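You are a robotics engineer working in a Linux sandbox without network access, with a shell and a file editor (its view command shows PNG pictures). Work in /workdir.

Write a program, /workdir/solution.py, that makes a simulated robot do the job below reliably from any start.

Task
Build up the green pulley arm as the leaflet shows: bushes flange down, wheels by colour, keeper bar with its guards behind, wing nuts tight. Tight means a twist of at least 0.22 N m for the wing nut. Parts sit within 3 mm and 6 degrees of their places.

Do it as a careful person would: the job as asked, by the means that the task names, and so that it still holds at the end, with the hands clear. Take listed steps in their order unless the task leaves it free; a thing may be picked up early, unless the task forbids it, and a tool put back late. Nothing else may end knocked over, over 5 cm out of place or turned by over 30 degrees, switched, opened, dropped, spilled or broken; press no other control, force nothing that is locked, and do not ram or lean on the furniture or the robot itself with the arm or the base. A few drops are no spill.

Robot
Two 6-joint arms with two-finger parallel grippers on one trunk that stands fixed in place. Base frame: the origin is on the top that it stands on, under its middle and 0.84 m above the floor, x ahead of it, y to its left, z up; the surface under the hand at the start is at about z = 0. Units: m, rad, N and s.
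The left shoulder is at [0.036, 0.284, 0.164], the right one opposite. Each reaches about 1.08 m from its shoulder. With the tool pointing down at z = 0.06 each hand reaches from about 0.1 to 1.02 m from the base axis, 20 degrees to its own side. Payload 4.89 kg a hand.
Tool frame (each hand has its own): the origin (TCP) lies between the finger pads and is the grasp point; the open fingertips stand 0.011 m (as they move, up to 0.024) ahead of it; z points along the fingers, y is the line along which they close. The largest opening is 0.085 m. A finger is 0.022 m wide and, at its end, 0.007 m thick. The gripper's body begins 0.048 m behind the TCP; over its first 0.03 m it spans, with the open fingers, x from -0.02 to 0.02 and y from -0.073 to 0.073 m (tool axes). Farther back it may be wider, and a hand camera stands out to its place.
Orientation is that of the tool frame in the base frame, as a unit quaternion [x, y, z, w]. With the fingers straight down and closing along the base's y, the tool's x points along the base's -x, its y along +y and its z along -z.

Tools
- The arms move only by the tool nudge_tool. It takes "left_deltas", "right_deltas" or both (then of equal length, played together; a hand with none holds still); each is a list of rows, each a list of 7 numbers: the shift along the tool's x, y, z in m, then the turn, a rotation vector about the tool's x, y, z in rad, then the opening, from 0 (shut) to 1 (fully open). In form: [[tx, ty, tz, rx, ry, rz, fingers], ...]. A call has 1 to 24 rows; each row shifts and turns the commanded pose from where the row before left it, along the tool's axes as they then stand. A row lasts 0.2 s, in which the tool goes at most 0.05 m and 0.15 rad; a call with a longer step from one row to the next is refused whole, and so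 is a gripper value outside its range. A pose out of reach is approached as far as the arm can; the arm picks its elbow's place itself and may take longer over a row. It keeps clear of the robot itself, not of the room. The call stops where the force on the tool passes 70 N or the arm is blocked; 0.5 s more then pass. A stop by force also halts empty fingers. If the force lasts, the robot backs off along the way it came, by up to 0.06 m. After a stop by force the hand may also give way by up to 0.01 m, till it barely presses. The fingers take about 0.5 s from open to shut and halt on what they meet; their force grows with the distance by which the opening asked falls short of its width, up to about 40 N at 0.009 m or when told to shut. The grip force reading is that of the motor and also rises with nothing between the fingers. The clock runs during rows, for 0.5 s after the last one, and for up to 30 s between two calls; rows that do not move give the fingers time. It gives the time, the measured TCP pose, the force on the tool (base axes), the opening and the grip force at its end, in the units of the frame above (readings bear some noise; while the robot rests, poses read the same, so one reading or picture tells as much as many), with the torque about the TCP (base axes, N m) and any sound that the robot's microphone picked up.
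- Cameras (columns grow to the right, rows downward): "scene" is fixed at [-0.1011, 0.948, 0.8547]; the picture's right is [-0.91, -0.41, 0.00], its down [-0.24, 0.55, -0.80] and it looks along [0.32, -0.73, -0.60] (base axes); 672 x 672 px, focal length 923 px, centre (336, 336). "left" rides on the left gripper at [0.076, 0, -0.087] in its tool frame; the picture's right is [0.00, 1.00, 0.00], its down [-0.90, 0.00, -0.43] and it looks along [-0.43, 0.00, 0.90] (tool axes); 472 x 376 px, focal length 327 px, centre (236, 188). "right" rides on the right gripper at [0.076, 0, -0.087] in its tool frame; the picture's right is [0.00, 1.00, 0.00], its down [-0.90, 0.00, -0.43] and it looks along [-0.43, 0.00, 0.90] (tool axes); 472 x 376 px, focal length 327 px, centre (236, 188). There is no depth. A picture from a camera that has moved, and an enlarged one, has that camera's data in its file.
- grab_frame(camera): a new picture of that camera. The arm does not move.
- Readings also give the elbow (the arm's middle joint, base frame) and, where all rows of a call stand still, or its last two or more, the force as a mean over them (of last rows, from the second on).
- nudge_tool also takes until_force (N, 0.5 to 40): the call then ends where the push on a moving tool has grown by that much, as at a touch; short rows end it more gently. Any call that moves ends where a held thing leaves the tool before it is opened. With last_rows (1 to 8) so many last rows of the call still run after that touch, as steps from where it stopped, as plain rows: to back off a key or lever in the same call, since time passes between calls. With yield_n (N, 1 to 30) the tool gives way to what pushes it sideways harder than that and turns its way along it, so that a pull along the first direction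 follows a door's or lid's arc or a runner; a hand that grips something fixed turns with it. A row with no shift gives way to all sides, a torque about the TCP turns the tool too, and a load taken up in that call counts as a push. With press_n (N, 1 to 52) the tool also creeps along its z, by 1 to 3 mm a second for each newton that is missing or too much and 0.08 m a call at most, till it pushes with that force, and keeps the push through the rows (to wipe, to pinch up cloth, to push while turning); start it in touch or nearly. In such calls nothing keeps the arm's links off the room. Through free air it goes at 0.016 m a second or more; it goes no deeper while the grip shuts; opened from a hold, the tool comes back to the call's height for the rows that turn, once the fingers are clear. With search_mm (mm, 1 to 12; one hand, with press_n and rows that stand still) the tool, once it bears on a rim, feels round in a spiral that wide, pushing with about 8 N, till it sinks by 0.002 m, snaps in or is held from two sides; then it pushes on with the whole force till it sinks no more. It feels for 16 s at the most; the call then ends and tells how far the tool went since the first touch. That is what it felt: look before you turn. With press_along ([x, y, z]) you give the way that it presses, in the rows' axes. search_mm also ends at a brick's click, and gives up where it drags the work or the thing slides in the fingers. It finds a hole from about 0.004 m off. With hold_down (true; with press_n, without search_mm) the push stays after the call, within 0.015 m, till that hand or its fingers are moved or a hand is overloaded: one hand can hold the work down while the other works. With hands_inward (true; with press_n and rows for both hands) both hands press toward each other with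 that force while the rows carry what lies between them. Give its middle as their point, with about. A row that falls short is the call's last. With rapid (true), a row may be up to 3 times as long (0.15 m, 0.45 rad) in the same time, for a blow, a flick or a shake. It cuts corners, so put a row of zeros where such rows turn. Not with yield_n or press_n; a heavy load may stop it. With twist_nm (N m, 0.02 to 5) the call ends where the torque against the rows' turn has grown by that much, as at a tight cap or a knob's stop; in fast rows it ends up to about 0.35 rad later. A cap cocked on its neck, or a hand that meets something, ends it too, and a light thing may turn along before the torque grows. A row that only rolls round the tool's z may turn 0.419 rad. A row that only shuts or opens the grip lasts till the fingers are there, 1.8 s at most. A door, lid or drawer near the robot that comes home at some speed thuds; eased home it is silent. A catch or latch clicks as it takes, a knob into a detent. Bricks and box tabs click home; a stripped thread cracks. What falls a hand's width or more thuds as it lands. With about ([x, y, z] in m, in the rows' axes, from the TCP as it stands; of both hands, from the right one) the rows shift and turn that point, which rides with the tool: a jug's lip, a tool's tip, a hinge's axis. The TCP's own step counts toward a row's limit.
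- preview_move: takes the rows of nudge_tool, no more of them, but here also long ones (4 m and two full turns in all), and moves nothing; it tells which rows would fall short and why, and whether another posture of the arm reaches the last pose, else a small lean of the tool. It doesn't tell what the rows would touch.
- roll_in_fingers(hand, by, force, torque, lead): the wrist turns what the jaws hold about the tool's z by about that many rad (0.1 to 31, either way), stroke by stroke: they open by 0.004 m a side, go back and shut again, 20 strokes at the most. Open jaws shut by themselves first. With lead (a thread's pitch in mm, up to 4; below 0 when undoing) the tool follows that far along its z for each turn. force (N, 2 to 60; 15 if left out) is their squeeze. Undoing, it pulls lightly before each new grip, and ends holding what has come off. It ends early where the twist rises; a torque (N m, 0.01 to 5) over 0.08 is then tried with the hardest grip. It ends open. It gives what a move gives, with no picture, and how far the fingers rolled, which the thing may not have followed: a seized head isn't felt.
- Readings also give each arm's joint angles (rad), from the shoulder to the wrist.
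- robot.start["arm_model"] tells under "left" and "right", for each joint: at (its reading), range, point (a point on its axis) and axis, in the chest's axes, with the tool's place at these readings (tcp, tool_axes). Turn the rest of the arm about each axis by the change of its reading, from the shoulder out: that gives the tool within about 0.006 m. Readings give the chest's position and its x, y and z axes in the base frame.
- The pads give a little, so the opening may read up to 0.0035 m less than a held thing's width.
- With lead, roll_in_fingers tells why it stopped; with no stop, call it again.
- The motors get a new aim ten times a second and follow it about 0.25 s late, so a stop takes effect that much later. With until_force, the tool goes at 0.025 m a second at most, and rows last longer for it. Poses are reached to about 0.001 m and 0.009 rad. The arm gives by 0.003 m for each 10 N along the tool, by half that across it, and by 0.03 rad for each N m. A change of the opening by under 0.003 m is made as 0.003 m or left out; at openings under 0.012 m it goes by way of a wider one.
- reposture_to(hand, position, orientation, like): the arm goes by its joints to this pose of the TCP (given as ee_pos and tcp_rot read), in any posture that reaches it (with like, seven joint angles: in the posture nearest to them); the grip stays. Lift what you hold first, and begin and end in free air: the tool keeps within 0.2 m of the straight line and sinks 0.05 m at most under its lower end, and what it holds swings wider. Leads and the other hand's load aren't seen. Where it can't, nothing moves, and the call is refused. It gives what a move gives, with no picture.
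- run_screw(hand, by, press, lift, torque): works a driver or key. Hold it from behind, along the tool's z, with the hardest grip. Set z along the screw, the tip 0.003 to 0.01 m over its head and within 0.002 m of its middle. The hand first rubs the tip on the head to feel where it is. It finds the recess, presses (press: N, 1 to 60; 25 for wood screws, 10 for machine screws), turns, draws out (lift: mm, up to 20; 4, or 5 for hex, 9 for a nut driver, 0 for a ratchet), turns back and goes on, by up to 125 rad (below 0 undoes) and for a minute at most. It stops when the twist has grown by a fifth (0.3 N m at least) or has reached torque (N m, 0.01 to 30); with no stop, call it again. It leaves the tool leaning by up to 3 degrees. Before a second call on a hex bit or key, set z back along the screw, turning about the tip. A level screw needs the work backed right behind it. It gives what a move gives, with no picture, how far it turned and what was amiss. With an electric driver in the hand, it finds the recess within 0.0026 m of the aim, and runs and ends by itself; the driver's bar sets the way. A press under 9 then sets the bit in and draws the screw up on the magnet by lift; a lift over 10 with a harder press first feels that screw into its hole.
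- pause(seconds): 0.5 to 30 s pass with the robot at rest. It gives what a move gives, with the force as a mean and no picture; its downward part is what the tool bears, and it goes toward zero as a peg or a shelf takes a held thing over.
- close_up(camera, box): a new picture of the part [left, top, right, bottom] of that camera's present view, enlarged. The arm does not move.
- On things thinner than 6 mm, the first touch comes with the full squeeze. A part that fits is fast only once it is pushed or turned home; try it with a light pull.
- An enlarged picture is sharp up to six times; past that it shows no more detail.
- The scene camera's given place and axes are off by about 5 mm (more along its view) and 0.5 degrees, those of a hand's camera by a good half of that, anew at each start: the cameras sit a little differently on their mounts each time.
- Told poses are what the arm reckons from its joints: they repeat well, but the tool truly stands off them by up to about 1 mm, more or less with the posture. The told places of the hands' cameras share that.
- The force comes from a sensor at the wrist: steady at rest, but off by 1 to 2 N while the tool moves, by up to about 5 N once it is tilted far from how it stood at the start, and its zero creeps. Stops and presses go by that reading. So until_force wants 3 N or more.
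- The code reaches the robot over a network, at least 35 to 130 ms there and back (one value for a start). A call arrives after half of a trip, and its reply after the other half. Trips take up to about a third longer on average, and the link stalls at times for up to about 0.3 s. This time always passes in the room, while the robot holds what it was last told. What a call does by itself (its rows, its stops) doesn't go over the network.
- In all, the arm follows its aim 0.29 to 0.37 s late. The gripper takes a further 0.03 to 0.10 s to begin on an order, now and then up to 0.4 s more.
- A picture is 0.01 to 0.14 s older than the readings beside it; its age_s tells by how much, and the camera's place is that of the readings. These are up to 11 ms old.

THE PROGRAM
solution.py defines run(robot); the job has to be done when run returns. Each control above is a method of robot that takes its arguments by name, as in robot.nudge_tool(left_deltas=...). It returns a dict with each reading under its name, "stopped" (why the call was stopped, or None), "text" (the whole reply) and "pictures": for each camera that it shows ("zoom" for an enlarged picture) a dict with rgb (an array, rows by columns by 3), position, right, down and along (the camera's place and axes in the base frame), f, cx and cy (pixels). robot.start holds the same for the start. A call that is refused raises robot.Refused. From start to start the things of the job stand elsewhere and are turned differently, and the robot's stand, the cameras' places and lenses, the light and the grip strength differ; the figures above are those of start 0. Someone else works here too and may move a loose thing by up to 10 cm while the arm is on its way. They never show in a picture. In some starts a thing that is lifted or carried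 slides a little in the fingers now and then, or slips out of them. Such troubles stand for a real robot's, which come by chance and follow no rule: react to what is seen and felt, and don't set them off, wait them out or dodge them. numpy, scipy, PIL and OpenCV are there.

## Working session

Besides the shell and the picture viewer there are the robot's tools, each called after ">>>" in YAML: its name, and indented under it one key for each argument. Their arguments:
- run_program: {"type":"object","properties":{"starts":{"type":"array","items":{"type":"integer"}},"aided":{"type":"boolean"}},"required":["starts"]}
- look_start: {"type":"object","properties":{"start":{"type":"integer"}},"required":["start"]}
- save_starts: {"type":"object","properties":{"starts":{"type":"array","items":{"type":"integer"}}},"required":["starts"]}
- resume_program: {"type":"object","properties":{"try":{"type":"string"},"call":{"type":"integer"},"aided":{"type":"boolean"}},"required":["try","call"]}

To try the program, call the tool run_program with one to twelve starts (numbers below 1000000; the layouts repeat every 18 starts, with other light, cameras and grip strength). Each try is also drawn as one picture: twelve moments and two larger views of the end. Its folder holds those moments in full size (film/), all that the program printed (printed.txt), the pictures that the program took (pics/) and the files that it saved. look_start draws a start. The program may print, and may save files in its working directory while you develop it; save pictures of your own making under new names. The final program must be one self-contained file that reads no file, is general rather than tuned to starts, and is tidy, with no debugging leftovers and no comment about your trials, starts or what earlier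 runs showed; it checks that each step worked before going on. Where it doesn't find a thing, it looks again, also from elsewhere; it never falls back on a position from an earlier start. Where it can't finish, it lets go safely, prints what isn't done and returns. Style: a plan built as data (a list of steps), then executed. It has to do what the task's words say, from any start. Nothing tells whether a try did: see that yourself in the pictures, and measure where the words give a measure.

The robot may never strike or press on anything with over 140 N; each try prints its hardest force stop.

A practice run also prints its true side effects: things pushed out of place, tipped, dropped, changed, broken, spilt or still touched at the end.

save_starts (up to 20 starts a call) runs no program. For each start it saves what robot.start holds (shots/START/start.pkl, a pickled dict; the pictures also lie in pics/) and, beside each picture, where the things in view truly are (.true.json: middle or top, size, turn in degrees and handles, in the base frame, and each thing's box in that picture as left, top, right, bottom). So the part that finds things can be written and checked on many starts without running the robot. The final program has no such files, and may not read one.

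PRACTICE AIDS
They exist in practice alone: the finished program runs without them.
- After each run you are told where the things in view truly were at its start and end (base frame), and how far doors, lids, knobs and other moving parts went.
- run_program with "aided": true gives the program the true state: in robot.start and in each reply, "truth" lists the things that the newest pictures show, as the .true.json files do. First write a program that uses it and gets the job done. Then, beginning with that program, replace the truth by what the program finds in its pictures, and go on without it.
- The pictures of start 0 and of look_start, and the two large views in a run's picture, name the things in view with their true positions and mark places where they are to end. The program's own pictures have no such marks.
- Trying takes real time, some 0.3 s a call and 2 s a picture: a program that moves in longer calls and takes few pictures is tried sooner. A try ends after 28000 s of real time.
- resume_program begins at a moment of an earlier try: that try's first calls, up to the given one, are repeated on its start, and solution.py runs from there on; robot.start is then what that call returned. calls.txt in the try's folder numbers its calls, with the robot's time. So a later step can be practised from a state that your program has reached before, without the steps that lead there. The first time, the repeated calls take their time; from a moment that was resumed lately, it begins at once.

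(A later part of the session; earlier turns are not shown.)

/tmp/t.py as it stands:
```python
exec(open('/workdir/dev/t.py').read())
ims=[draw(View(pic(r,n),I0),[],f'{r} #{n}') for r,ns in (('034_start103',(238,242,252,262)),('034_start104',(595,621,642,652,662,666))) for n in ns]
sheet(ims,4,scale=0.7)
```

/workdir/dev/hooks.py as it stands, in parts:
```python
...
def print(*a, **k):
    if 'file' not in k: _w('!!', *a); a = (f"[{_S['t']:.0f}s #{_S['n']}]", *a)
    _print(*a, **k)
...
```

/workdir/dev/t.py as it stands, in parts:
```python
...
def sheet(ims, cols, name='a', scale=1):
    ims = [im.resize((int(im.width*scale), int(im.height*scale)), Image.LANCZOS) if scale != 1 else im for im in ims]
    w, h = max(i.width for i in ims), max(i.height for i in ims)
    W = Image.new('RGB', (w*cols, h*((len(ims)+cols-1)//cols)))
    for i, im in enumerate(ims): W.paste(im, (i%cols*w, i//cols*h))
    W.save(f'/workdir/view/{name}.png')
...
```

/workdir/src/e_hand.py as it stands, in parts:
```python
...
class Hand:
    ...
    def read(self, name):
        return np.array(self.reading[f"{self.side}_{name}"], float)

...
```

>>> run_program:
  starts: [130,131,132,133,134,135,136,137,138,139,140,141]
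  aided: false

```text
start 130: the program ran to its end; ended at 1165 s after 696 calls; force stops 0; side effects: none; picture: runs/045_start130/film.png
truly, at the start (base frame, m): green pulley arm middle [0.232, 0.055, 0.043], turned -90.0 degrees; brass bush middle [0.348, 0.29, 0.015], turned -90.0 degrees; red pulley wheel middle [0.43, -0.091, 0.012], turned -90.0 degrees; brass bush middle [0.348, 0.24, 0.015], turned -90.0 degrees; yellow pulley wheel middle [0.43, 0.283, 0.012], turned -90.0 degrees; brass bush middle [0.433, 0.14, 0.015], turned -90.0 degrees; white pulley wheel middle [0.43, -0.173, 0.012], turned -90.0 degrees; brass bush middle [0.433, 0.085, 0.015], turned -90.0 degrees; blue pulley wheel middle [0.43, 0.201, 0.012], turned -90.0 degrees; black keeper bar middle [0.356, 0.055, 0.018], turned -90.0 degrees; wing nut middle [0.433, 0.025, 0.015], turned 180.0 degrees; wing nut middle [0.433, -0.033, 0.015], turned 180.0 degrees; wing nut middle [0.348, -0.123, 0.015], turned 180.0 degrees; wing nut middle [0.331, -0.167, 0.012], turned 126.0 degrees; spray bottle trigger middle [0.65, 0.233, 0.225], turned to -0.0 degrees (shut 0.0, open 20.0); stud press lever middle [0.456, 0.46, 0.322], turned to -0.0 degrees (shut 0.0, open 38.0)
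truly, at the end (base frame, m): green pulley arm middle [0.228, 0.052, 0.043], turned -91.0 degrees; red pulley wheel middle [0.23, 0.141, 0.035], turned -123.0 degrees; yellow pulley wheel middle [0.229, 0.06, 0.035], turned -128.0 degrees; white pulley wheel middle [0.228, -0.019, 0.035], turned -121.0 degrees; blue pulley wheel middle [0.226, -0.1, 0.035], turned -88.0 degrees; black keeper bar middle [0.238, 0.02, 0.043], turned -91.0 degrees; wing nut middle [0.23, 0.14, 0.064], turned -96.0 degrees; wing nut middle [0.226, -0.1, 0.064], turned -141.0 degrees; wing nut middle [0.228, 0.06, 0.064], turned -124.0 degrees; wing nut middle [0.227, -0.02, 0.064], turned -105.0 degrees; pulley arm leaflet middle [0.605, -0.028, 0.133], turned -90.0 degrees; long beige tray middle [0.387, 0.054, 0.011], turned -90.0 degrees; bag sealer arm middle [0.48, -0.408, 0.159], turned to -0.0 degrees (shut 0.0, open 24.0); hand wash bottle middle [0.628, -0.301, 0.094], turned 105.0 degrees
truly, parts that move: spray bottle trigger turns from 0 (shut) to 20 (open) degrees: -0 at the start, -0 to -0 on the way, -0 at the end; stud press lever turns from 0 (shut) to 38 (open) degrees: -0 at the start, -0 to -0 on the way, -0 at the end; bag sealer arm turns from 0 (shut) to 24 (open) degrees: -0 at the start, -0 to -0 on the way, -0 at the end
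The wing nut on stud 1 took a twist of 0.51 N m.
The wing nut on stud 2 took a twist of 0.56 N m.
The wing nut on stud 3 took a twist of 0.64 N m.
The wing nut on stud 4 took a twist of 0.43 N m.
The pulley arm is built up.

start 131: the program ran to its end; ended at 1092 s after 686 calls; force stops 0; side effects: none; picture: runs/045_start131/film.png
truly, at the start (base frame, m): green pulley arm middle [0.232, 0.005, 0.043], turned -90.0 degrees; brass bush middle [0.348, 0.24, 0.015], turned -90.0 degrees; red pulley wheel middle [0.43, -0.141, 0.012], turned -90.0 degrees; brass bush middle [0.348, 0.19, 0.015], turned -90.0 degrees; yellow pulley wheel middle [0.43, 0.233, 0.012], turned -90.0 degrees; brass bush middle [0.433, 0.09, 0.015], turned -90.0 degrees; white pulley wheel middle [0.43, -0.223, 0.012], turned -90.0 degrees; brass bush middle [0.433, 0.035, 0.015], turned -90.0 degrees; blue pulley wheel middle [0.43, 0.151, 0.012], turned -90.0 degrees; black keeper bar middle [0.356, 0.005, 0.018], turned -90.0 degrees; wing nut middle [0.433, -0.025, 0.015], turned 180.0 degrees; wing nut middle [0.433, -0.083, 0.015], turned 180.0 degrees; wing nut middle [0.348, -0.173, 0.015], turned 180.0 degrees; wing nut middle [0.348, -0.231, 0.015], turned 180.0 degrees; spray bottle trigger middle [0.65, 0.183, 0.225], turned to -0.0 degrees (shut 0.0, open 20.0); lid middle [0.596, -0.343, 0.18], turned 97.0 degrees
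truly, at the end (base frame, m): green pulley arm middle [0.228, 0.005, 0.043], turned -91.0 degrees; red pulley wheel middle [0.23, 0.092, 0.035], turned -121.0 degrees; yellow pulley wheel middle [0.229, 0.012, 0.035], turned -89.0 degrees; brass bush middle [0.228, -0.067, 0.035], turned -150.0 degrees; white pulley wheel middle [0.228, -0.067, 0.035], turned -60.0 degrees; brass bush middle [0.228, 0.012, 0.035], turned -107.0 degrees; blue pulley wheel middle [0.227, -0.147, 0.035], turned -84.0 degrees; black keeper bar middle [0.239, -0.028, 0.043], turned -91.0 degrees; wing nut middle [0.229, 0.092, 0.064], turned -140.0 degrees; wing nut middle [0.227, -0.148, 0.064], turned -135.0 degrees; wing nut middle [0.228, 0.012, 0.064], turned -92.0 degrees; wing nut middle [0.228, -0.068, 0.064], turned -141.0 degrees; long beige tray middle [0.388, 0.005, 0.011], turned -90.0 degrees; pulley arm leaflet middle [0.605, -0.078, 0.133], turned -90.0 degrees; lid middle [0.596, -0.343, 0.18], turned 97.0 degrees; spray bottle trigger middle [0.65, 0.183, 0.225], turned to -0.0 degrees (shut 0.0, open 20.0)
truly, parts that move: spray bottle trigger turns from 0 (shut) to 20 (open) degrees: -0 at the start, -0 to -0 on the way, -0 at the end; bag sealer arm turns from 0 (shut) to 24 (open) degrees: -0 at the start, -0 to -0 on the way, -0 at the end
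fit the wheel on stud 2: the wheel is no longer where it was
The wing nut on stud 1 took a twist of 0.50 N m.
The wing nut on stud 2 took a twist of 0.56 N m.
The wing nut on stud 3 took a twist of 0.45 N m.
The wing nut on stud 4 took a twist of 0.62 N m.
The pulley arm is built up.

start 132: the program ran to its end; ended at 1048 s after 663 calls; force stops 0; side effects: none; picture: runs/045_start132/film.png
truly, at the start (base frame, m): green pulley arm middle [0.232, 0.005, 0.043], turned -90.0 degrees; brass bush middle [0.348, 0.24, 0.015], turned -90.0 degrees; red pulley wheel middle [0.43, -0.141, 0.012], turned -90.0 degrees; brass bush middle [0.348, 0.19, 0.015], turned -90.0 degrees; yellow pulley wheel middle [0.43, 0.233, 0.012], turned -90.0 degrees; brass bush middle [0.433, 0.09, 0.015], turned -90.0 degrees; white pulley wheel middle [0.416, -0.222, 0.012], turned -168.0 degrees; brass bush middle [0.433, 0.035, 0.015], turned -90.0 degrees; blue pulley wheel middle [0.43, 0.151, 0.012], turned -90.0 degrees; black keeper bar middle [0.356, 0.005, 0.018], turned -90.0 degrees; wing nut middle [0.433, -0.025, 0.015], turned 180.0 degrees; wing nut middle [0.433, -0.083, 0.015], turned -180.0 degrees; wing nut middle [0.348, -0.173, 0.015], turned 180.0 degrees; wing nut middle [0.348, -0.231, 0.015], turned 180.0 degrees; spray bottle trigger middle [0.65, 0.183, 0.225], turned to -0.0 degrees (shut 0.0, open 20.0); lid middle [0.63, -0.343, 0.18], turned 91.0 degrees
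truly, at the end (base frame, m): green pulley arm middle [0.231, 0.008, 0.043], turned -90.0 degrees; red pulley wheel middle [0.232, 0.097, 0.035], turned -121.0 degrees; yellow pulley wheel middle [0.23, 0.016, 0.035], turned -59.0 degrees; brass bush middle [0.23, -0.065, 0.035], turned -90.0 degrees; white pulley wheel middle [0.231, -0.064, 0.035], turned 147.0 degrees; brass bush middle [0.23, 0.016, 0.035], turned -89.0 degrees; blue pulley wheel middle [0.23, -0.145, 0.035], turned -90.0 degrees; black keeper bar middle [0.242, -0.025, 0.043], turned -90.0 degrees; wing nut middle [0.231, 0.096, 0.064], turned -117.0 degrees; wing nut middle [0.23, -0.144, 0.064], turned -138.0 degrees; wing nut middle [0.231, 0.016, 0.064], turned -118.0 degrees; wing nut middle [0.23, -0.064, 0.064], turned -126.0 degrees; pulley arm leaflet middle [0.605, -0.078, 0.133], turned -90.0 degrees; long beige tray middle [0.388, 0.005, 0.011], turned -90.0 degrees; lid middle [0.63, -0.343, 0.18], turned 91.0 degrees; bag sealer arm middle [0.48, -0.458, 0.159], turned to -0.0 degrees (shut 0.0, open 24.0)
truly, parts that move: spray bottle trigger turns from 0 (shut) to 20 (open) degrees: -0 at the start, -0 to -0 on the way, -0 at the end; bag sealer arm turns from 0 (shut) to 24 (open) degrees: -0 at the start, -0 to -0 on the way, -0 at the end
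The wing nut on stud 1 took a twist of 0.54 N m.
The wing nut on stud 2 took a twist of 0.46 N m.
The wing nut on stud 3 took a twist of 0.44 N m.
The wing nut on stud 4 took a twist of 0.60 N m.
The pulley arm is built up.

start 133: the program ran to its end; ended at 1188 s after 744 calls; force stops 0; side effects: none; picture: runs/045_start133/film.png
truly, at the start (base frame, m): green pulley arm middle [0.232, 0.006, 0.043], turned -90.0 degrees; brass bush middle [0.348, 0.24, 0.015], turned -90.0 degrees; red pulley wheel middle [0.43, -0.141, 0.012], turned -90.0 degrees; brass bush middle [0.348, 0.19, 0.015], turned -90.0 degrees; yellow pulley wheel middle [0.43, 0.233, 0.012], turned -90.0 degrees; brass bush middle [0.433, 0.09, 0.015], turned -90.0 degrees; white pulley wheel middle [0.43, -0.223, 0.012], turned -90.0 degrees; brass bush middle [0.433, 0.035, 0.015], turned -90.0 degrees; blue pulley wheel middle [0.43, 0.151, 0.012], turned -90.0 degrees; black keeper bar middle [0.356, 0.005, 0.018], turned -90.0 degrees; wing nut middle [0.433, -0.025, 0.015], turned -180.0 degrees; wing nut middle [0.433, -0.083, 0.015], turned -180.0 degrees; wing nut middle [0.349, -0.186, 0.012], turned 85.0 degrees; wing nut middle [0.348, -0.231, 0.015], turned -180.0 degrees; lid middle [0.725, -0.371, 0.17], turned 84.0 degrees; lid middle [0.617, -0.343, 0.18], turned 110.0 degrees
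truly, at the end (base frame, m): green pulley arm middle [0.229, 0.007, 0.043], turned -90.0 degrees; red pulley wheel middle [0.23, 0.095, 0.035], turned -121.0 degrees; yellow pulley wheel middle [0.229, 0.014, 0.035], turned -60.0 degrees; white pulley wheel middle [0.228, -0.066, 0.035], turned -60.0 degrees; blue pulley wheel middle [0.228, -0.145, 0.035], turned -89.0 degrees; black keeper bar middle [0.24, -0.026, 0.043], turned -91.0 degrees; wing nut middle [0.23, 0.094, 0.064], turned -119.0 degrees; wing nut middle [0.229, 0.014, 0.064], turned -122.0 degrees; wing nut middle [0.228, -0.066, 0.064], turned -169.0 degrees; wing nut middle [0.228, -0.146, 0.064], turned -166.0 degrees; long beige tray middle [0.387, 0.008, 0.011], turned -90.0 degrees; pulley arm leaflet middle [0.605, -0.078, 0.133], turned -90.0 degrees; lid middle [0.617, -0.343, 0.18], turned 110.0 degrees; bag sealer arm middle [0.48, -0.457, 0.159], turned to -0.0 degrees (shut 0.0, open 24.0); spray bottle trigger middle [0.65, 0.184, 0.225], turned to -0.0 degrees (shut 0.0, open 20.0)
truly, parts that move: stud press lever turns from 0 (shut) to 38 (open) degrees: -0 at the start, -0 to -0 on the way, -0 at the end; spray bottle trigger turns from 0 (shut) to 20 (open) degrees: -0 at the start, -0 to -0 on the way, -0 at the end; bag sealer arm turns from 0 (shut) to 24 (open) degrees: -0 at the start, -0 to -0 on the way, -0 at the end
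fit the keeper bar: the keeper bar is no longer in the fingers
fit the keeper bar: the keeper bar is no longer in the fingers
The wing nut on stud 1 took a twist of 0.63 N m.
The wing nut on stud 2 took a twist of 0.48 N m.
The wing nut on stud 3 took a twist of 0.51 N m.
The wing nut on stud 4 took a twist of 0.44 N m.
The pulley arm is built up.

start 134: the program ran to its end; ended at 1182 s after 715 calls; force stops 0; side effects: none; picture: runs/045_start134/film.png
truly, at the start (base frame, m): green pulley arm middle [0.182, 0.005, 0.043], turned -90.0 degrees; brass bush middle [0.298, 0.24, 0.015], turned -90.0 degrees; red pulley wheel middle [0.38, -0.141, 0.012], turned -90.0 degrees; brass bush middle [0.298, 0.19, 0.015], turned -90.0 degrees; yellow pulley wheel middle [0.38, 0.233, 0.012], turned -90.0 degrees; brass bush middle [0.383, 0.09, 0.015], turned -90.0 degrees; white pulley wheel middle [0.38, -0.223, 0.012], turned -90.0 degrees; brass bush middle [0.383, 0.035, 0.015], turned -90.0 degrees; blue pulley wheel middle [0.38, 0.151, 0.012], turned -90.0 degrees; black keeper bar middle [0.306, 0.005, 0.018], turned -90.0 degrees; wing nut middle [0.383, -0.025, 0.015], turned 180.0 degrees; wing nut middle [0.383, -0.083, 0.015], turned 180.0 degrees; wing nut middle [0.298, -0.173, 0.015], turned 180.0 degrees; wing nut middle [0.309, -0.235, 0.013], turned -126.0 degrees; lid middle [0.527, -0.343, 0.18], turned 95.0 degrees; spray bottle trigger middle [0.6, 0.183, 0.225], turned to -0.0 degrees (shut 0.0, open 20.0)
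truly, at the end (base frame, m): green pulley arm middle [0.176, 0.006, 0.043], turned -91.0 degrees; red pulley wheel middle [0.178, 0.094, 0.035], turned -121.0 degrees; yellow pulley wheel middle [0.177, 0.014, 0.035], turned -61.0 degrees; white pulley wheel middle [0.176, -0.066, 0.035], turned -120.0 degrees; blue pulley wheel middle [0.175, -0.146, 0.035], turned -92.0 degrees; black keeper bar middle [0.187, -0.027, 0.043], turned -91.0 degrees; wing nut middle [0.177, 0.094, 0.064], turned -126.0 degrees; wing nut middle [0.175, -0.066, 0.064], turned -151.0 degrees; wing nut middle [0.176, 0.014, 0.064], turned -133.0 degrees; wing nut middle [0.174, -0.146, 0.064], turned -139.0 degrees; pulley arm leaflet middle [0.555, -0.078, 0.133], turned -90.0 degrees; lid middle [0.527, -0.343, 0.18], turned 95.0 degrees; long beige tray middle [0.34, 0.005, 0.011], turned -90.0 degrees; spray bottle trigger middle [0.6, 0.183, 0.225], turned to -0.0 degrees (shut 0.0, open 20.0); hand wash bottle middle [0.527, -0.343, 0.094], turned 95.0 degrees; lid middle [0.632, -0.338, 0.17], turned 83.0 degrees
truly, parts that move: spray bottle trigger turns from 0 (shut) to 20 (open) degrees: -0 at the start, -0 to -0 on the way, -0 at the end; stud press lever turns from 0 (shut) to 38 (open) degrees: -0 at the start, -0 to -0 on the way, -0 at the end
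The wing nut on stud 1 took a twist of 0.50 N m.
The wing nut on stud 2 took a twist of 0.60 N m.
The wing nut on stud 3 took a twist of 0.48 N m.
The wing nut on stud 4 took a twist of 0.67 N m.
The pulley arm is built up.

start 135: the program ran to its end; ended at 1169 s after 702 calls; force stops 0; side effects: none; picture: runs/045_start135/film.png
truly, at the start (base frame, m): green pulley arm middle [0.232, 0.055, 0.043], turned -90.0 degrees; brass bush middle [0.348, 0.29, 0.015], turned -90.0 degrees; red pulley wheel middle [0.43, -0.091, 0.012], turned -90.0 degrees; brass bush middle [0.348, 0.24, 0.015], turned -90.0 degrees; yellow pulley wheel middle [0.43, 0.283, 0.012], turned -90.0 degrees; brass bush middle [0.433, 0.14, 0.015], turned -90.0 degrees; white pulley wheel middle [0.43, -0.173, 0.012], turned -90.0 degrees; brass bush middle [0.433, 0.085, 0.015], turned -90.0 degrees; blue pulley wheel middle [0.43, 0.201, 0.012], turned -90.0 degrees; black keeper bar middle [0.356, 0.055, 0.018], turned -90.0 degrees; wing nut middle [0.433, 0.025, 0.015], turned 180.0 degrees; wing nut middle [0.433, -0.033, 0.015], turned 180.0 degrees; wing nut middle [0.354, -0.142, 0.013], turned -159.0 degrees; wing nut middle [0.348, -0.181, 0.015], turned 180.0 degrees; spray bottle trigger middle [0.65, 0.233, 0.225], turned to -0.0 degrees (shut 0.0, open 20.0); lid middle [0.604, -0.296, 0.18], turned 92.0 degrees
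truly, at the end (base frame, m): green pulley arm middle [0.228, 0.056, 0.043], turned -90.0 degrees; red pulley wheel middle [0.228, 0.143, 0.035], turned -121.0 degrees; yellow pulley wheel middle [0.227, 0.064, 0.035], turned -120.0 degrees; brass bush middle [0.227, -0.017, 0.035], turned -149.0 degrees; white pulley wheel middle [0.227, -0.017, 0.035], turned -61.0 degrees; brass bush middle [0.227, 0.064, 0.035], turned -120.0 degrees; blue pulley wheel middle [0.227, -0.097, 0.035], turned -91.0 degrees; black keeper bar middle [0.238, 0.024, 0.043], turned -90.0 degrees; wing nut middle [0.228, 0.143, 0.064], turned -117.0 degrees; wing nut middle [0.228, 0.063, 0.064], turned -138.0 degrees; wing nut middle [0.227, -0.017, 0.064], turned -148.0 degrees; wing nut middle [0.226, -0.097, 0.064], turned -111.0 degrees; lid middle [0.604, -0.296, 0.18], turned 92.0 degrees; pulley arm leaflet middle [0.605, -0.028, 0.133], turned -90.0 degrees; long beige tray middle [0.39, 0.05, 0.011], turned -90.0 degrees; bag sealer arm middle [0.48, -0.408, 0.159], turned to -0.0 degrees (shut 0.0, open 24.0)
truly, parts that move: spray bottle trigger turns from 0 (shut) to 20 (open) degrees: -0 at the start, -0 to -0 on the way, -0 at the end; bag sealer arm turns from 0 (shut) to 24 (open) degrees: -0 at the start, -0 to -0 on the way, -0 at the end
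The wing nut on stud 1 took a twist of 0.53 N m.
The wing nut on stud 2 took a twist of 0.55 N m.
The wing nut on stud 3 took a twist of 0.49 N m.
The wing nut on stud 4 took a twist of 0.57 N m.
The pulley arm is built up.

start 136: the program ran to its end; ended at 1043 s after 706 calls; force stops 0; side effects: none; picture: runs/045_start136/film.png
truly, at the start (base frame, m): green pulley arm middle [0.232, 0.005, 0.043], turned -90.0 degrees; brass bush middle [0.348, 0.24, 0.015], turned -90.0 degrees; red pulley wheel middle [0.43, -0.141, 0.012], turned -90.0 degrees; brass bush middle [0.348, 0.19, 0.015], turned -90.0 degrees; yellow pulley wheel middle [0.43, 0.233, 0.012], turned -90.0 degrees; brass bush middle [0.433, 0.09, 0.015], turned -90.0 degrees; white pulley wheel middle [0.43, -0.223, 0.012], turned -90.0 degrees; brass bush middle [0.433, 0.035, 0.015], turned -90.0 degrees; blue pulley wheel middle [0.43, 0.151, 0.012], turned -90.0 degrees; black keeper bar middle [0.356, 0.005, 0.018], turned -90.0 degrees; wing nut middle [0.433, -0.025, 0.015], turned 180.0 degrees; wing nut middle [0.433, -0.083, 0.015], turned 180.0 degrees; wing nut middle [0.348, -0.173, 0.015], turned 180.0 degrees; wing nut middle [0.348, -0.231, 0.015], turned 180.0 degrees; lid middle [0.597, -0.345, 0.18], turned 103.0 degrees; spray bottle trigger middle [0.65, 0.183, 0.225], turned to -0.0 degrees (shut 0.0, open 20.0)
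truly, at the end (base frame, m): green pulley arm middle [0.23, 0.006, 0.043], turned -91.0 degrees; red pulley wheel middle [0.231, 0.093, 0.035], turned -121.0 degrees; yellow pulley wheel middle [0.23, 0.014, 0.035], turned -61.0 degrees; brass bush middle [0.229, -0.067, 0.035], turned -90.0 degrees; white pulley wheel middle [0.229, -0.067, 0.035], turned -61.0 degrees; brass bush middle [0.23, 0.013, 0.035], turned -91.0 degrees; blue pulley wheel middle [0.227, -0.147, 0.035], turned -91.0 degrees; black keeper bar middle [0.24, -0.027, 0.043], turned -91.0 degrees; wing nut middle [0.231, 0.093, 0.064], turned -122.0 degrees; wing nut middle [0.227, -0.147, 0.064], turned -169.0 degrees; wing nut middle [0.23, 0.013, 0.064], turned -138.0 degrees; wing nut middle [0.228, -0.067, 0.064], turned -159.0 degrees; long beige tray middle [0.388, 0.005, 0.011], turned -90.0 degrees; pulley arm leaflet middle [0.605, -0.078, 0.133], turned -90.0 degrees; lid middle [0.597, -0.345, 0.18], turned 103.0 degrees; spray bottle trigger middle [0.65, 0.183, 0.225], turned to -0.0 degrees (shut 0.0, open 20.0)
truly, parts that move: spray bottle trigger turns from 0 (shut) to 20 (open) degrees: -0 at the start, -0 to -0 on the way, -0 at the end
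fit the bush on stud 1: the bush is no longer where it was
The wing nut on stud 1 took a twist of 0.50 N m.
The wing nut on stud 2 took a twist of 0.42 N m.
The wing nut on stud 3 took a twist of 0.57 N m.
The wing nut on stud 4 took a twist of 0.48 N m.
The pulley arm is built up.

start 137: the program ran to its end; ended at 1093 s after 687 calls; force stops 0; side effects: none; picture: runs/045_start137/film.png
truly, at the start (base frame, m): green pulley arm middle [0.232, -0.044, 0.043], turned -90.0 degrees; brass bush middle [0.348, 0.19, 0.015], turned -90.0 degrees; red pulley wheel middle [0.43, -0.191, 0.012], turned -90.0 degrees; brass bush middle [0.348, 0.14, 0.015], turned -90.0 degrees; yellow pulley wheel middle [0.43, 0.183, 0.012], turned -90.0 degrees; brass bush middle [0.433, 0.04, 0.015], turned -90.0 degrees; white pulley wheel middle [0.43, -0.273, 0.012], turned -90.0 degrees; brass bush middle [0.433, -0.015, 0.015], turned -90.0 degrees; blue pulley wheel middle [0.43, 0.101, 0.012], turned -90.0 degrees; black keeper bar middle [0.356, -0.045, 0.018], turned -90.0 degrees; wing nut middle [0.433, -0.075, 0.015], turned -180.0 degrees; wing nut middle [0.433, -0.133, 0.015], turned -180.0 degrees; wing nut middle [0.348, -0.223, 0.015], turned -180.0 degrees; wing nut middle [0.348, -0.281, 0.015], turned -180.0 degrees; lid middle [0.61, -0.403, 0.18], turned 98.0 degrees; spray bottle trigger middle [0.65, 0.134, 0.225], turned to -0.0 degrees (shut 0.0, open 20.0)
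truly, at the end (base frame, m): green pulley arm middle [0.229, -0.044, 0.043], turned -90.0 degrees; red pulley wheel middle [0.229, 0.042, 0.035], turned -120.0 degrees; yellow pulley wheel middle [0.228, -0.036, 0.035], turned -120.0 degrees; brass bush middle [0.228, -0.116, 0.035], turned -90.0 degrees; white pulley wheel middle [0.228, -0.116, 0.035], turned -90.0 degrees; brass bush middle [0.228, -0.037, 0.035], turned -90.0 degrees; blue pulley wheel middle [0.228, -0.197, 0.035], turned -90.0 degrees; black keeper bar middle [0.24, -0.076, 0.043], turned -90.0 degrees; wing nut middle [0.229, 0.043, 0.064], turned -110.0 degrees; wing nut middle [0.228, -0.197, 0.064], turned -148.0 degrees; wing nut middle [0.229, -0.037, 0.064], turned -119.0 degrees; wing nut middle [0.228, -0.117, 0.064], turned -153.0 degrees; long beige tray middle [0.388, -0.045, 0.011], turned -90.0 degrees; pulley arm leaflet middle [0.605, -0.128, 0.133], turned -90.0 degrees; spray bottle trigger middle [0.65, 0.134, 0.225], turned to -0.0 degrees (shut 0.0, open 20.0)
truly, parts that move: spray bottle trigger turns from 0 (shut) to 20 (open) degrees: -0 at the start, -0 to -0 on the way, -0 at the end; bag sealer arm turns from 0 (shut) to 24 (open) degrees: -0 at the start, -0 to -0 on the way, -0 at the end
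fit the wheel on stud 3: the wheel is no longer where it was
The wing nut on stud 1 took a twist of 0.56 N m.
The wing nut on stud 2 took a twist of 0.61 N m.
The wing nut on stud 3 took a twist of 0.57 N m.
The wing nut on stud 4 took a twist of 0.52 N m.
The pulley arm is built up.

start 138: the program ran to its end; ended at 1125 s after 717 calls; force stops 0; side effects: none; picture: runs/045_start138/film.png
truly, at the start (base frame, m): green pulley arm middle [0.232, -0.045, 0.043], turned -90.0 degrees; brass bush middle [0.348, 0.19, 0.015], turned -90.0 degrees; red pulley wheel middle [0.43, -0.191, 0.012], turned -90.0 degrees; brass bush middle [0.348, 0.14, 0.015], turned -90.0 degrees; yellow pulley wheel middle [0.43, 0.183, 0.012], turned -90.0 degrees; brass bush middle [0.433, 0.04, 0.015], turned -90.0 degrees; white pulley wheel middle [0.43, -0.273, 0.012], turned -90.0 degrees; brass bush middle [0.433, -0.015, 0.015], turned -90.0 degrees; blue pulley wheel middle [0.43, 0.101, 0.012], turned -90.0 degrees; black keeper bar middle [0.356, -0.045, 0.018], turned -90.0 degrees; wing nut middle [0.433, -0.075, 0.015], turned 180.0 degrees; wing nut middle [0.433, -0.133, 0.015], turned 180.0 degrees; wing nut middle [0.361, -0.213, 0.013], turned 174.0 degrees; wing nut middle [0.348, -0.281, 0.015], turned 180.0 degrees; spray bottle trigger middle [0.65, 0.133, 0.225], turned to -0.0 degrees (shut 0.0, open 20.0); lid middle [0.614, -0.401, 0.18], turned 103.0 degrees
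truly, at the end (base frame, m): green pulley arm middle [0.225, -0.043, 0.043], turned -91.0 degrees; red pulley wheel middle [0.228, 0.045, 0.035], turned -120.0 degrees; yellow pulley wheel middle [0.226, -0.034, 0.035], turned -60.0 degrees; white pulley wheel middle [0.224, -0.116, 0.035], turned -60.0 degrees; blue pulley wheel middle [0.223, -0.195, 0.035], turned -90.0 degrees; black keeper bar middle [0.235, -0.076, 0.043], turned -91.0 degrees; wing nut middle [0.227, 0.045, 0.064], turned -138.0 degrees; wing nut middle [0.222, -0.195, 0.064], turned -167.0 degrees; wing nut middle [0.226, -0.035, 0.064], turned -124.0 degrees; wing nut middle [0.224, -0.115, 0.064], turned -137.0 degrees; long beige tray middle [0.387, -0.047, 0.011], turned -90.0 degrees; pulley arm leaflet middle [0.605, -0.128, 0.133], turned -90.0 degrees; spray bottle trigger middle [0.65, 0.133, 0.225], turned to -0.0 degrees (shut 0.0, open 20.0)
truly, parts that move: spray bottle trigger turns from 0 (shut) to 20 (open) degrees: -0 at the start, -0 to -0 on the way, -0 at the end; bag sealer arm turns from 0 (shut) to 24 (open) degrees: -0 at the start, -0 to -0 on the way, -0 at the end
fit the keeper bar: the keeper bar is no longer in the fingers
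The wing nut on stud 1 took a twist of 0.43 N m.
The wing nut on stud 2 took a twist of 0.55 N m.
The wing nut on stud 3 took a twist of 0.41 N m.
The wing nut on stud 4 took a twist of 0.46 N m.
The pulley arm is built up.

start 139: the program ran to its end; ended at 1259 s after 768 calls; force stops 0; side effects: none; picture: runs/045_start139/film.png
truly, at the start (base frame, m): green pulley arm middle [0.182, 0.005, 0.043], turned -90.0 degrees; brass bush middle [0.298, 0.24, 0.015], turned -90.0 degrees; red pulley wheel middle [0.38, -0.141, 0.012], turned -90.0 degrees; brass bush middle [0.298, 0.19, 0.015], turned -90.0 degrees; yellow pulley wheel middle [0.38, 0.233, 0.012], turned -90.0 degrees; brass bush middle [0.383, 0.09, 0.015], turned -90.0 degrees; white pulley wheel middle [0.385, -0.242, 0.012], turned 73.0 degrees; brass bush middle [0.383, 0.035, 0.015], turned -90.0 degrees; blue pulley wheel middle [0.38, 0.151, 0.012], turned -90.0 degrees; black keeper bar middle [0.306, 0.005, 0.018], turned -90.0 degrees; wing nut middle [0.383, -0.025, 0.015], turned 180.0 degrees; wing nut middle [0.383, -0.083, 0.015], turned -180.0 degrees; wing nut middle [0.298, -0.173, 0.015], turned 180.0 degrees; wing nut middle [0.298, -0.231, 0.015], turned 180.0 degrees; spray bottle trigger middle [0.6, 0.183, 0.225], turned to -0.0 degrees (shut 0.0, open 20.0); spray bottle middle [0.6, 0.22, 0.135], turned 90.0 degrees
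truly, at the end (base frame, m): green pulley arm middle [0.18, -0.002, 0.043], turned -91.0 degrees; red pulley wheel middle [0.181, 0.085, 0.035], turned -120.0 degrees; yellow pulley wheel middle [0.18, 0.006, 0.035], turned -129.0 degrees; white pulley wheel middle [0.179, -0.074, 0.035], turned 44.0 degrees; blue pulley wheel middle [0.179, -0.154, 0.035], turned -91.0 degrees; black keeper bar middle [0.191, -0.035, 0.043], turned -91.0 degrees; wing nut middle [0.181, 0.086, 0.064], turned -93.0 degrees; wing nut middle [0.178, -0.154, 0.064], turned -121.0 degrees; wing nut middle [0.18, 0.006, 0.064], turned -90.0 degrees; wing nut middle [0.179, -0.074, 0.064], turned -100.0 degrees; pulley arm leaflet middle [0.555, -0.078, 0.133], turned -90.0 degrees; lid middle [0.556, -0.343, 0.18], turned 95.0 degrees; long beige tray middle [0.338, 0.005, 0.011], turned -90.0 degrees; spray bottle trigger middle [0.6, 0.183, 0.225], turned to -0.0 degrees (shut 0.0, open 20.0); bag sealer arm middle [0.43, -0.458, 0.159], turned to -0.0 degrees (shut 0.0, open 24.0); hand wash bottle middle [0.556, -0.343, 0.094], turned 95.0 degrees
truly, parts that move: spray bottle trigger turns from 0 (shut) to 20 (open) degrees: -0 at the start, -0 to -0 on the way, -0 at the end; bag sealer arm turns from 0 (shut) to 24 (open) degrees: -0 at the start, -0 to -0 on the way, -0 at the end; stud press ram slides from 0 (shut) to 46 (open) mm: -0 at the start, -0 to -0 on the way, -0 at the end
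fit the wheel on stud 3: the fingers met something on their way to the wheel
fit the keeper bar: the keeper bar is no longer where it was
fit the keeper bar: the keeper bar is no longer in the fingers
The wing nut on stud 1 took a twist of 0.64 N m.
The wing nut on stud 2 took a twist of 0.38 N m.
The wing nut on stud 3 took a twist of 0.45 N m.
The wing nut on stud 4 took a twist of 0.65 N m.
The pulley arm is built up.

start 140: the program ran to its end; ended at 1144 s after 731 calls; force stops 0; side effects: none; picture: runs/045_start140/film.png
truly, at the start (base frame, m): green pulley arm middle [0.232, 0.105, 0.043], turned -90.0 degrees; brass bush middle [0.348, 0.34, 0.015], turned -90.0 degrees; red pulley wheel middle [0.442, -0.043, 0.012], turned 164.0 degrees; brass bush middle [0.348, 0.29, 0.015], turned -90.0 degrees; yellow pulley wheel middle [0.43, 0.333, 0.012], turned -90.0 degrees; brass bush middle [0.433, 0.19, 0.015], turned -90.0 degrees; white pulley wheel middle [0.43, -0.123, 0.012], turned -90.0 degrees; brass bush middle [0.433, 0.135, 0.015], turned -90.0 degrees; blue pulley wheel middle [0.43, 0.251, 0.012], turned -90.0 degrees; black keeper bar middle [0.356, 0.105, 0.018], turned -90.0 degrees; wing nut middle [0.433, 0.075, 0.015], turned -180.0 degrees; wing nut middle [0.433, 0.017, 0.015], turned -180.0 degrees; wing nut middle [0.348, -0.073, 0.015], turned 180.0 degrees; wing nut middle [0.369, -0.124, 0.012], turned 19.0 degrees; stud press lever middle [0.456, 0.51, 0.322], turned to -0.0 degrees (shut 0.0, open 38.0); stud press ram middle [0.505, 0.51, 0.146], slid to -0.0 (shut 0.0, open 0.046)
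truly, at the end (base frame, m): green pulley arm middle [0.227, 0.105, 0.043], turned -90.0 degrees; red pulley wheel middle [0.228, 0.193, 0.035], turned 179.0 degrees; yellow pulley wheel middle [0.227, 0.113, 0.035], turned -126.0 degrees; brass bush middle [0.227, 0.113, 0.035], turned -90.0 degrees; white pulley wheel middle [0.228, 0.033, 0.035], turned -120.0 degrees; blue pulley wheel middle [0.227, -0.047, 0.035], turned -90.0 degrees; black keeper bar middle [0.239, 0.073, 0.043], turned -91.0 degrees; wing nut middle [0.228, 0.193, 0.064], turned -106.0 degrees; wing nut middle [0.227, 0.033, 0.064], turned -141.0 degrees; wing nut middle [0.227, 0.113, 0.064], turned -115.0 degrees; wing nut middle [0.226, -0.047, 0.064], turned 33.0 degrees; bag sealer arm middle [0.48, -0.358, 0.159], turned to -0.0 degrees (shut 0.0, open 24.0); pulley arm leaflet middle [0.605, 0.022, 0.133], turned -90.0 degrees; long beige tray middle [0.388, 0.105, 0.011], turned -90.0 degrees; bag sealer middle [0.415, -0.385, 0.05], turned -90.0 degrees
truly, parts that move: stud press lever turns from 0 (shut) to 38 (open) degrees: -0 at the start, -0 to -0 on the way, -0 at the end; stud press ram slides from 0 (shut) to 46 (open) mm: -0 at the start, -0 to -0 on the way, -0 at the end; spray bottle trigger turns from 0 (shut) to 20 (open) degrees: -0 at the start, -0 to -0 on the way, -0 at the end; bag sealer arm turns from 0 (shut) to 24 (open) degrees: -0 at the start, -0 to -0 on the way, -0 at the end
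fit the bush on stud 2: the bush is no longer in the fingers
The wing nut on stud 1 took a twist of 0.45 N m.
The wing nut on stud 2 took a twist of 0.48 N m.
The wing nut on stud 3 took a twist of 0.47 N m.
The wing nut on stud 4 took a twist of 0.47 N m.
The pulley arm is built up.

start 141: the program ran to its end; ended at 1045 s after 661 calls; force stops 0; side effects: none; picture: runs/045_start141/film.png
truly, at the start (base frame, m): green pulley arm middle [0.182, 0.006, 0.043], turned -90.0 degrees; brass bush middle [0.298, 0.24, 0.015], turned -90.0 degrees; red pulley wheel middle [0.38, -0.141, 0.012], turned -90.0 degrees; brass bush middle [0.298, 0.19, 0.015], turned -90.0 degrees; yellow pulley wheel middle [0.38, 0.233, 0.012], turned -90.0 degrees; brass bush middle [0.383, 0.09, 0.015], turned -90.0 degrees; white pulley wheel middle [0.38, -0.223, 0.012], turned -90.0 degrees; brass bush middle [0.383, 0.035, 0.015], turned -90.0 degrees; blue pulley wheel middle [0.38, 0.151, 0.012], turned -90.0 degrees; black keeper bar middle [0.306, 0.005, 0.018], turned -90.0 degrees; wing nut middle [0.383, -0.025, 0.015], turned -180.0 degrees; wing nut middle [0.383, -0.083, 0.015], turned -180.0 degrees; wing nut middle [0.298, -0.173, 0.015], turned -180.0 degrees; wing nut middle [0.298, -0.231, 0.015], turned -180.0 degrees; lid middle [0.574, -0.351, 0.18], turned 105.0 degrees; lid middle [0.665, -0.343, 0.17], turned 86.0 degrees
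truly, at the end (base frame, m): green pulley arm middle [0.177, 0.006, 0.043], turned -90.0 degrees; red pulley wheel middle [0.177, 0.094, 0.035], turned -120.0 degrees; yellow pulley wheel middle [0.177, 0.014, 0.035], turned -120.0 degrees; white pulley wheel middle [0.177, -0.066, 0.035], turned -60.0 degrees; blue pulley wheel middle [0.177, -0.147, 0.035], turned -89.0 degrees; black keeper bar middle [0.189, -0.026, 0.043], turned -90.0 degrees; wing nut middle [0.177, 0.093, 0.064], turned -108.0 degrees; wing nut middle [0.177, -0.147, 0.064], turned -131.0 degrees; wing nut middle [0.177, 0.013, 0.064], turned -177.0 degrees; wing nut middle [0.177, -0.067, 0.064], turned -122.0 degrees; pulley arm leaflet middle [0.555, -0.078, 0.133], turned -90.0 degrees; long beige tray middle [0.338, 0.005, 0.011], turned -90.0 degrees; lid middle [0.574, -0.351, 0.18], turned 105.0 degrees; spray bottle trigger middle [0.6, 0.184, 0.225], turned to -0.0 degrees (shut 0.0, open 20.0); bag sealer arm middle [0.43, -0.457, 0.159], turned to -0.0 degrees (shut 0.0, open 24.0); hand wash bottle middle [0.574, -0.351, 0.094], turned 105.0 degrees
truly, parts that move: spray bottle trigger turns from 0 (shut) to 20 (open) degrees: -0 at the start, -0 to -0 on the way, -0 at the end; bag sealer arm turns from 0 (shut) to 24 (open) degrees: -0 at the start, -0 to -0 on the way, -0 at the end
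The wing nut on stud 1 took a twist of 0.49 N m.
The wing nut on stud 2 took a twist of 0.48 N m.
The wing nut on stud 3 took a twist of 0.55 N m.
The wing nut on stud 4 took a twist of 0.41 N m.
The pulley arm is built up.
```

```bash
cd /workdir && ls runs/045_start133 runs/045_start133/film && ls runs/045_start133/pics | wc -l && cat dev/tm.py && cat dev/t.py && cp solution.py dev/final_b.py
```

```text
runs/045_start133:
calls.txt
film
film.png
pics
printed.txt
solution.py

runs/045_start133/film:
00_0s.png
01_38s.png
02_87s.png
03_125s.png
04_197s.png
05_273s.png
06_422s.png
07_584s.png
08_723s.png
09_848s.png
10_1045s.png
11_1188s.png
228
import sys
L=[l.split() for l in open(f'/workdir/runs/{sys.argv[1]}/calls.txt')]
a,b=int(sys.argv[2]),int(sys.argv[3])
t=float(L[a-1][1]) if a else 0;s=''
for l in L[a:b]:
    d=float(l[1])-t; t=float(l[1])
    s+= f' {d:.1f}' if l[3]=='nudge_tool' else f'\n[{l[0]}]'
print(s)
import sys, pickle, glob, time
for _f in sorted(glob.glob('/workdir/src/[a-z]_*.py')): exec(compile(open(_f).read(), _f, 'exec'))
from PIL import Image, ImageDraw
np.set_printoptions(suppress=True, linewidth=200, precision=3)
I0 = np.zeros(7)
CAL = pickle.load(open('/workdir/dev/cal.pkl','rb'))
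S12 = [0,2,4,5,7,8,11,12,13,14,15,16]
def L(run, n): return pickle.load(open(f'/workdir/runs/{run}/{n}.pkl', 'rb'))
def tru(d, name): return [t for t in d['truth'] if name in t['name']]
def draw(view, items=(), text='', k=1, screens=()):
    im = Image.fromarray(view.rgb.astype(np.uint8)); im = im.resize((im.width*k, im.height*k), Image.BICUBIC); D = ImageDraw.Draw(im)
    for model, pose in items:
        for u, v in view.project(model.edges(pose, view.camera.p, screens)[0]) * k:
            D.rectangle([u-.5, v-.5, u+.5, v+.5], fill=(255, 0, 255))
    D.text((3, 3), text, fill=(0, 255, 255), stroke_width=1, stroke_fill=(0,0,0)); return im
def sheet(ims, cols, name='a', scale=1):
    ims = [im.resize((int(im.width*scale), int(im.height*scale)), Image.LANCZOS) if scale != 1 else im for im in ims]
    w, h = max(i.width for i in ims), max(i.height for i in ims)
    W = Image.new('RGB', (w*cols, h*((len(ims)+cols-1)//cols)))
    for i, im in enumerate(ims): W.paste(im, (i%cols*w, i//cols*h))
    W.save(f'/workdir/view/{name}.png')
import json, os
def pic(run, n):
    calls=[l.split() for l in open(f'/workdir/runs/{run}/calls.txt')]
    ks=[int(c[0]) for c in calls if c[-1] in('grab_frame','close_up')]
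    fs=[f for f in sorted(glob.glob(f'/workdir/runs/{run}/pics/*.png'),key=lambda f:int(os.path.basename(f).split('_')[0])) if not os.path.basename(f).startswith('000')]
    f=fs[ks.index(n)]
    j=json.load(open(f[:-4]+'.json')); j['rgb']=np.array(Image.open(f).convert('RGB')); return j
def fits(run): return pickle.load(open(f'/workdir/runs/{run}/fits.pkl','rb'))
```

View /workdir/runs/045_start133/film.png

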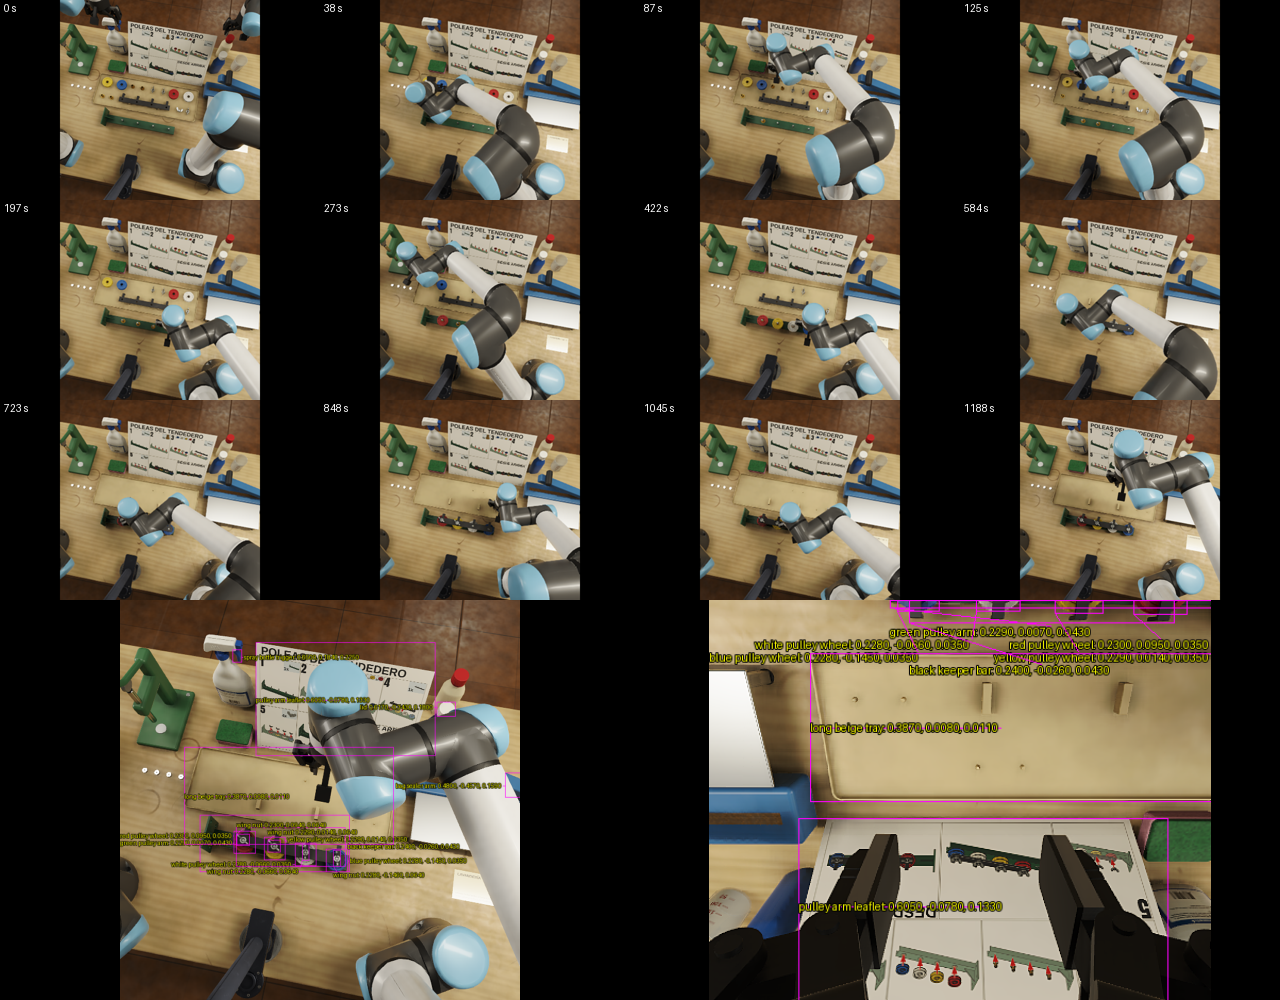

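```bash
cd /workdir && cat > /tmp/ends.py <<'E'
exec(open('/workdir/dev/t.py').read())
ims=[]
for s in range(130,142):
    f=sorted(glob.glob(f'/workdir/runs/045_start{s}/film/11_*.png'))[0]
    im=Image.open(f).convert('RGB'); w,h=im.size
    im=im.crop((int(.12*w),int(.33*h),int(.76*w),int(.78*h))).resize((480,338),Image.LANCZOS)
    ImageDraw.Draw(im).text((3,3),str(s),fill=(0,255,255),stroke_width=1,stroke_fill=(0,0,0)); ims.append(im)
sheet(ims,3,'ends')
for s in (133,138,139,140):
    fs=sorted(glob.glob(f'/workdir/runs/045_start{s}/pics/*.png'),key=lambda f:int(os.path.basename(f).split('_')[0]))
    calls=[l.split() for l in open(f'/workdir/runs/045_start{s}/calls.txt')]
    print(s,len(fs),[ (c[0],c[1]) for c in calls if c[-1]=='grab_frame'])
E
python3 /tmp/ends.py
```

```text
133 114 [('5', '10.4'), ('11', '17.6'), ('31', '42.8'), ('33', '45.0'), ('332', '445.3'), ('334', '449.6'), ('338', '454.8'), ('350', '471.3'), ('353', '474.2'), ('355', '478.8'), ('359', '484.1'), ('371', '501.4'), ('374', '504.3'), ('376', '508.9'), ('380', '514.1'), ('389', '525.0'), ('402', '544.4'), ('404', '547.3')]
138 108 [('5', '10.5'), ('11', '16.3'), ('31', '41.2'), ('33', '43.4'), ('328', '446.6'), ('330', '451.3'), ('334', '456.7'), ('346', '474.3'), ('349', '477.2'), ('351', '481.9'), ('355', '487.2'), ('364', '499.2'), ('375', '516.5'), ('377', '519.3')]
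139 132 [('5', '9.4'), ('11', '17.1'), ('31', '43.0'), ('33', '46.6'), ('274', '400.5'), ('368', '530.6'), ('370', '535.3'), ('374', '540.8'), ('377', '545.8'), ('380', '548.8'), ('382', '553.6'), ('386', '559.0'), ('398', '577.2'), ('401', '580.3'), ('403', '585.0'), ('407', '590.5'), ('416', '601.9'), ('427', '619.5'), ('429', '622.4'), ('694', '1096.7'), ('696', '1103.2'), ('698', '1110.3'), ('700', '1117.2'), ('702', '1122.7'), ('704', '1129.5')]
140 109 [('5', '9.2'), ('11', '15.3'), ('31', '41.7'), ('33', '45.5'), ('140', '182.4'), ('347', '466.6'), ('349', '471.0'), ('353', '476.3'), ('362', '487.2'), ('375', '506.1'), ('377', '509.0')]
```

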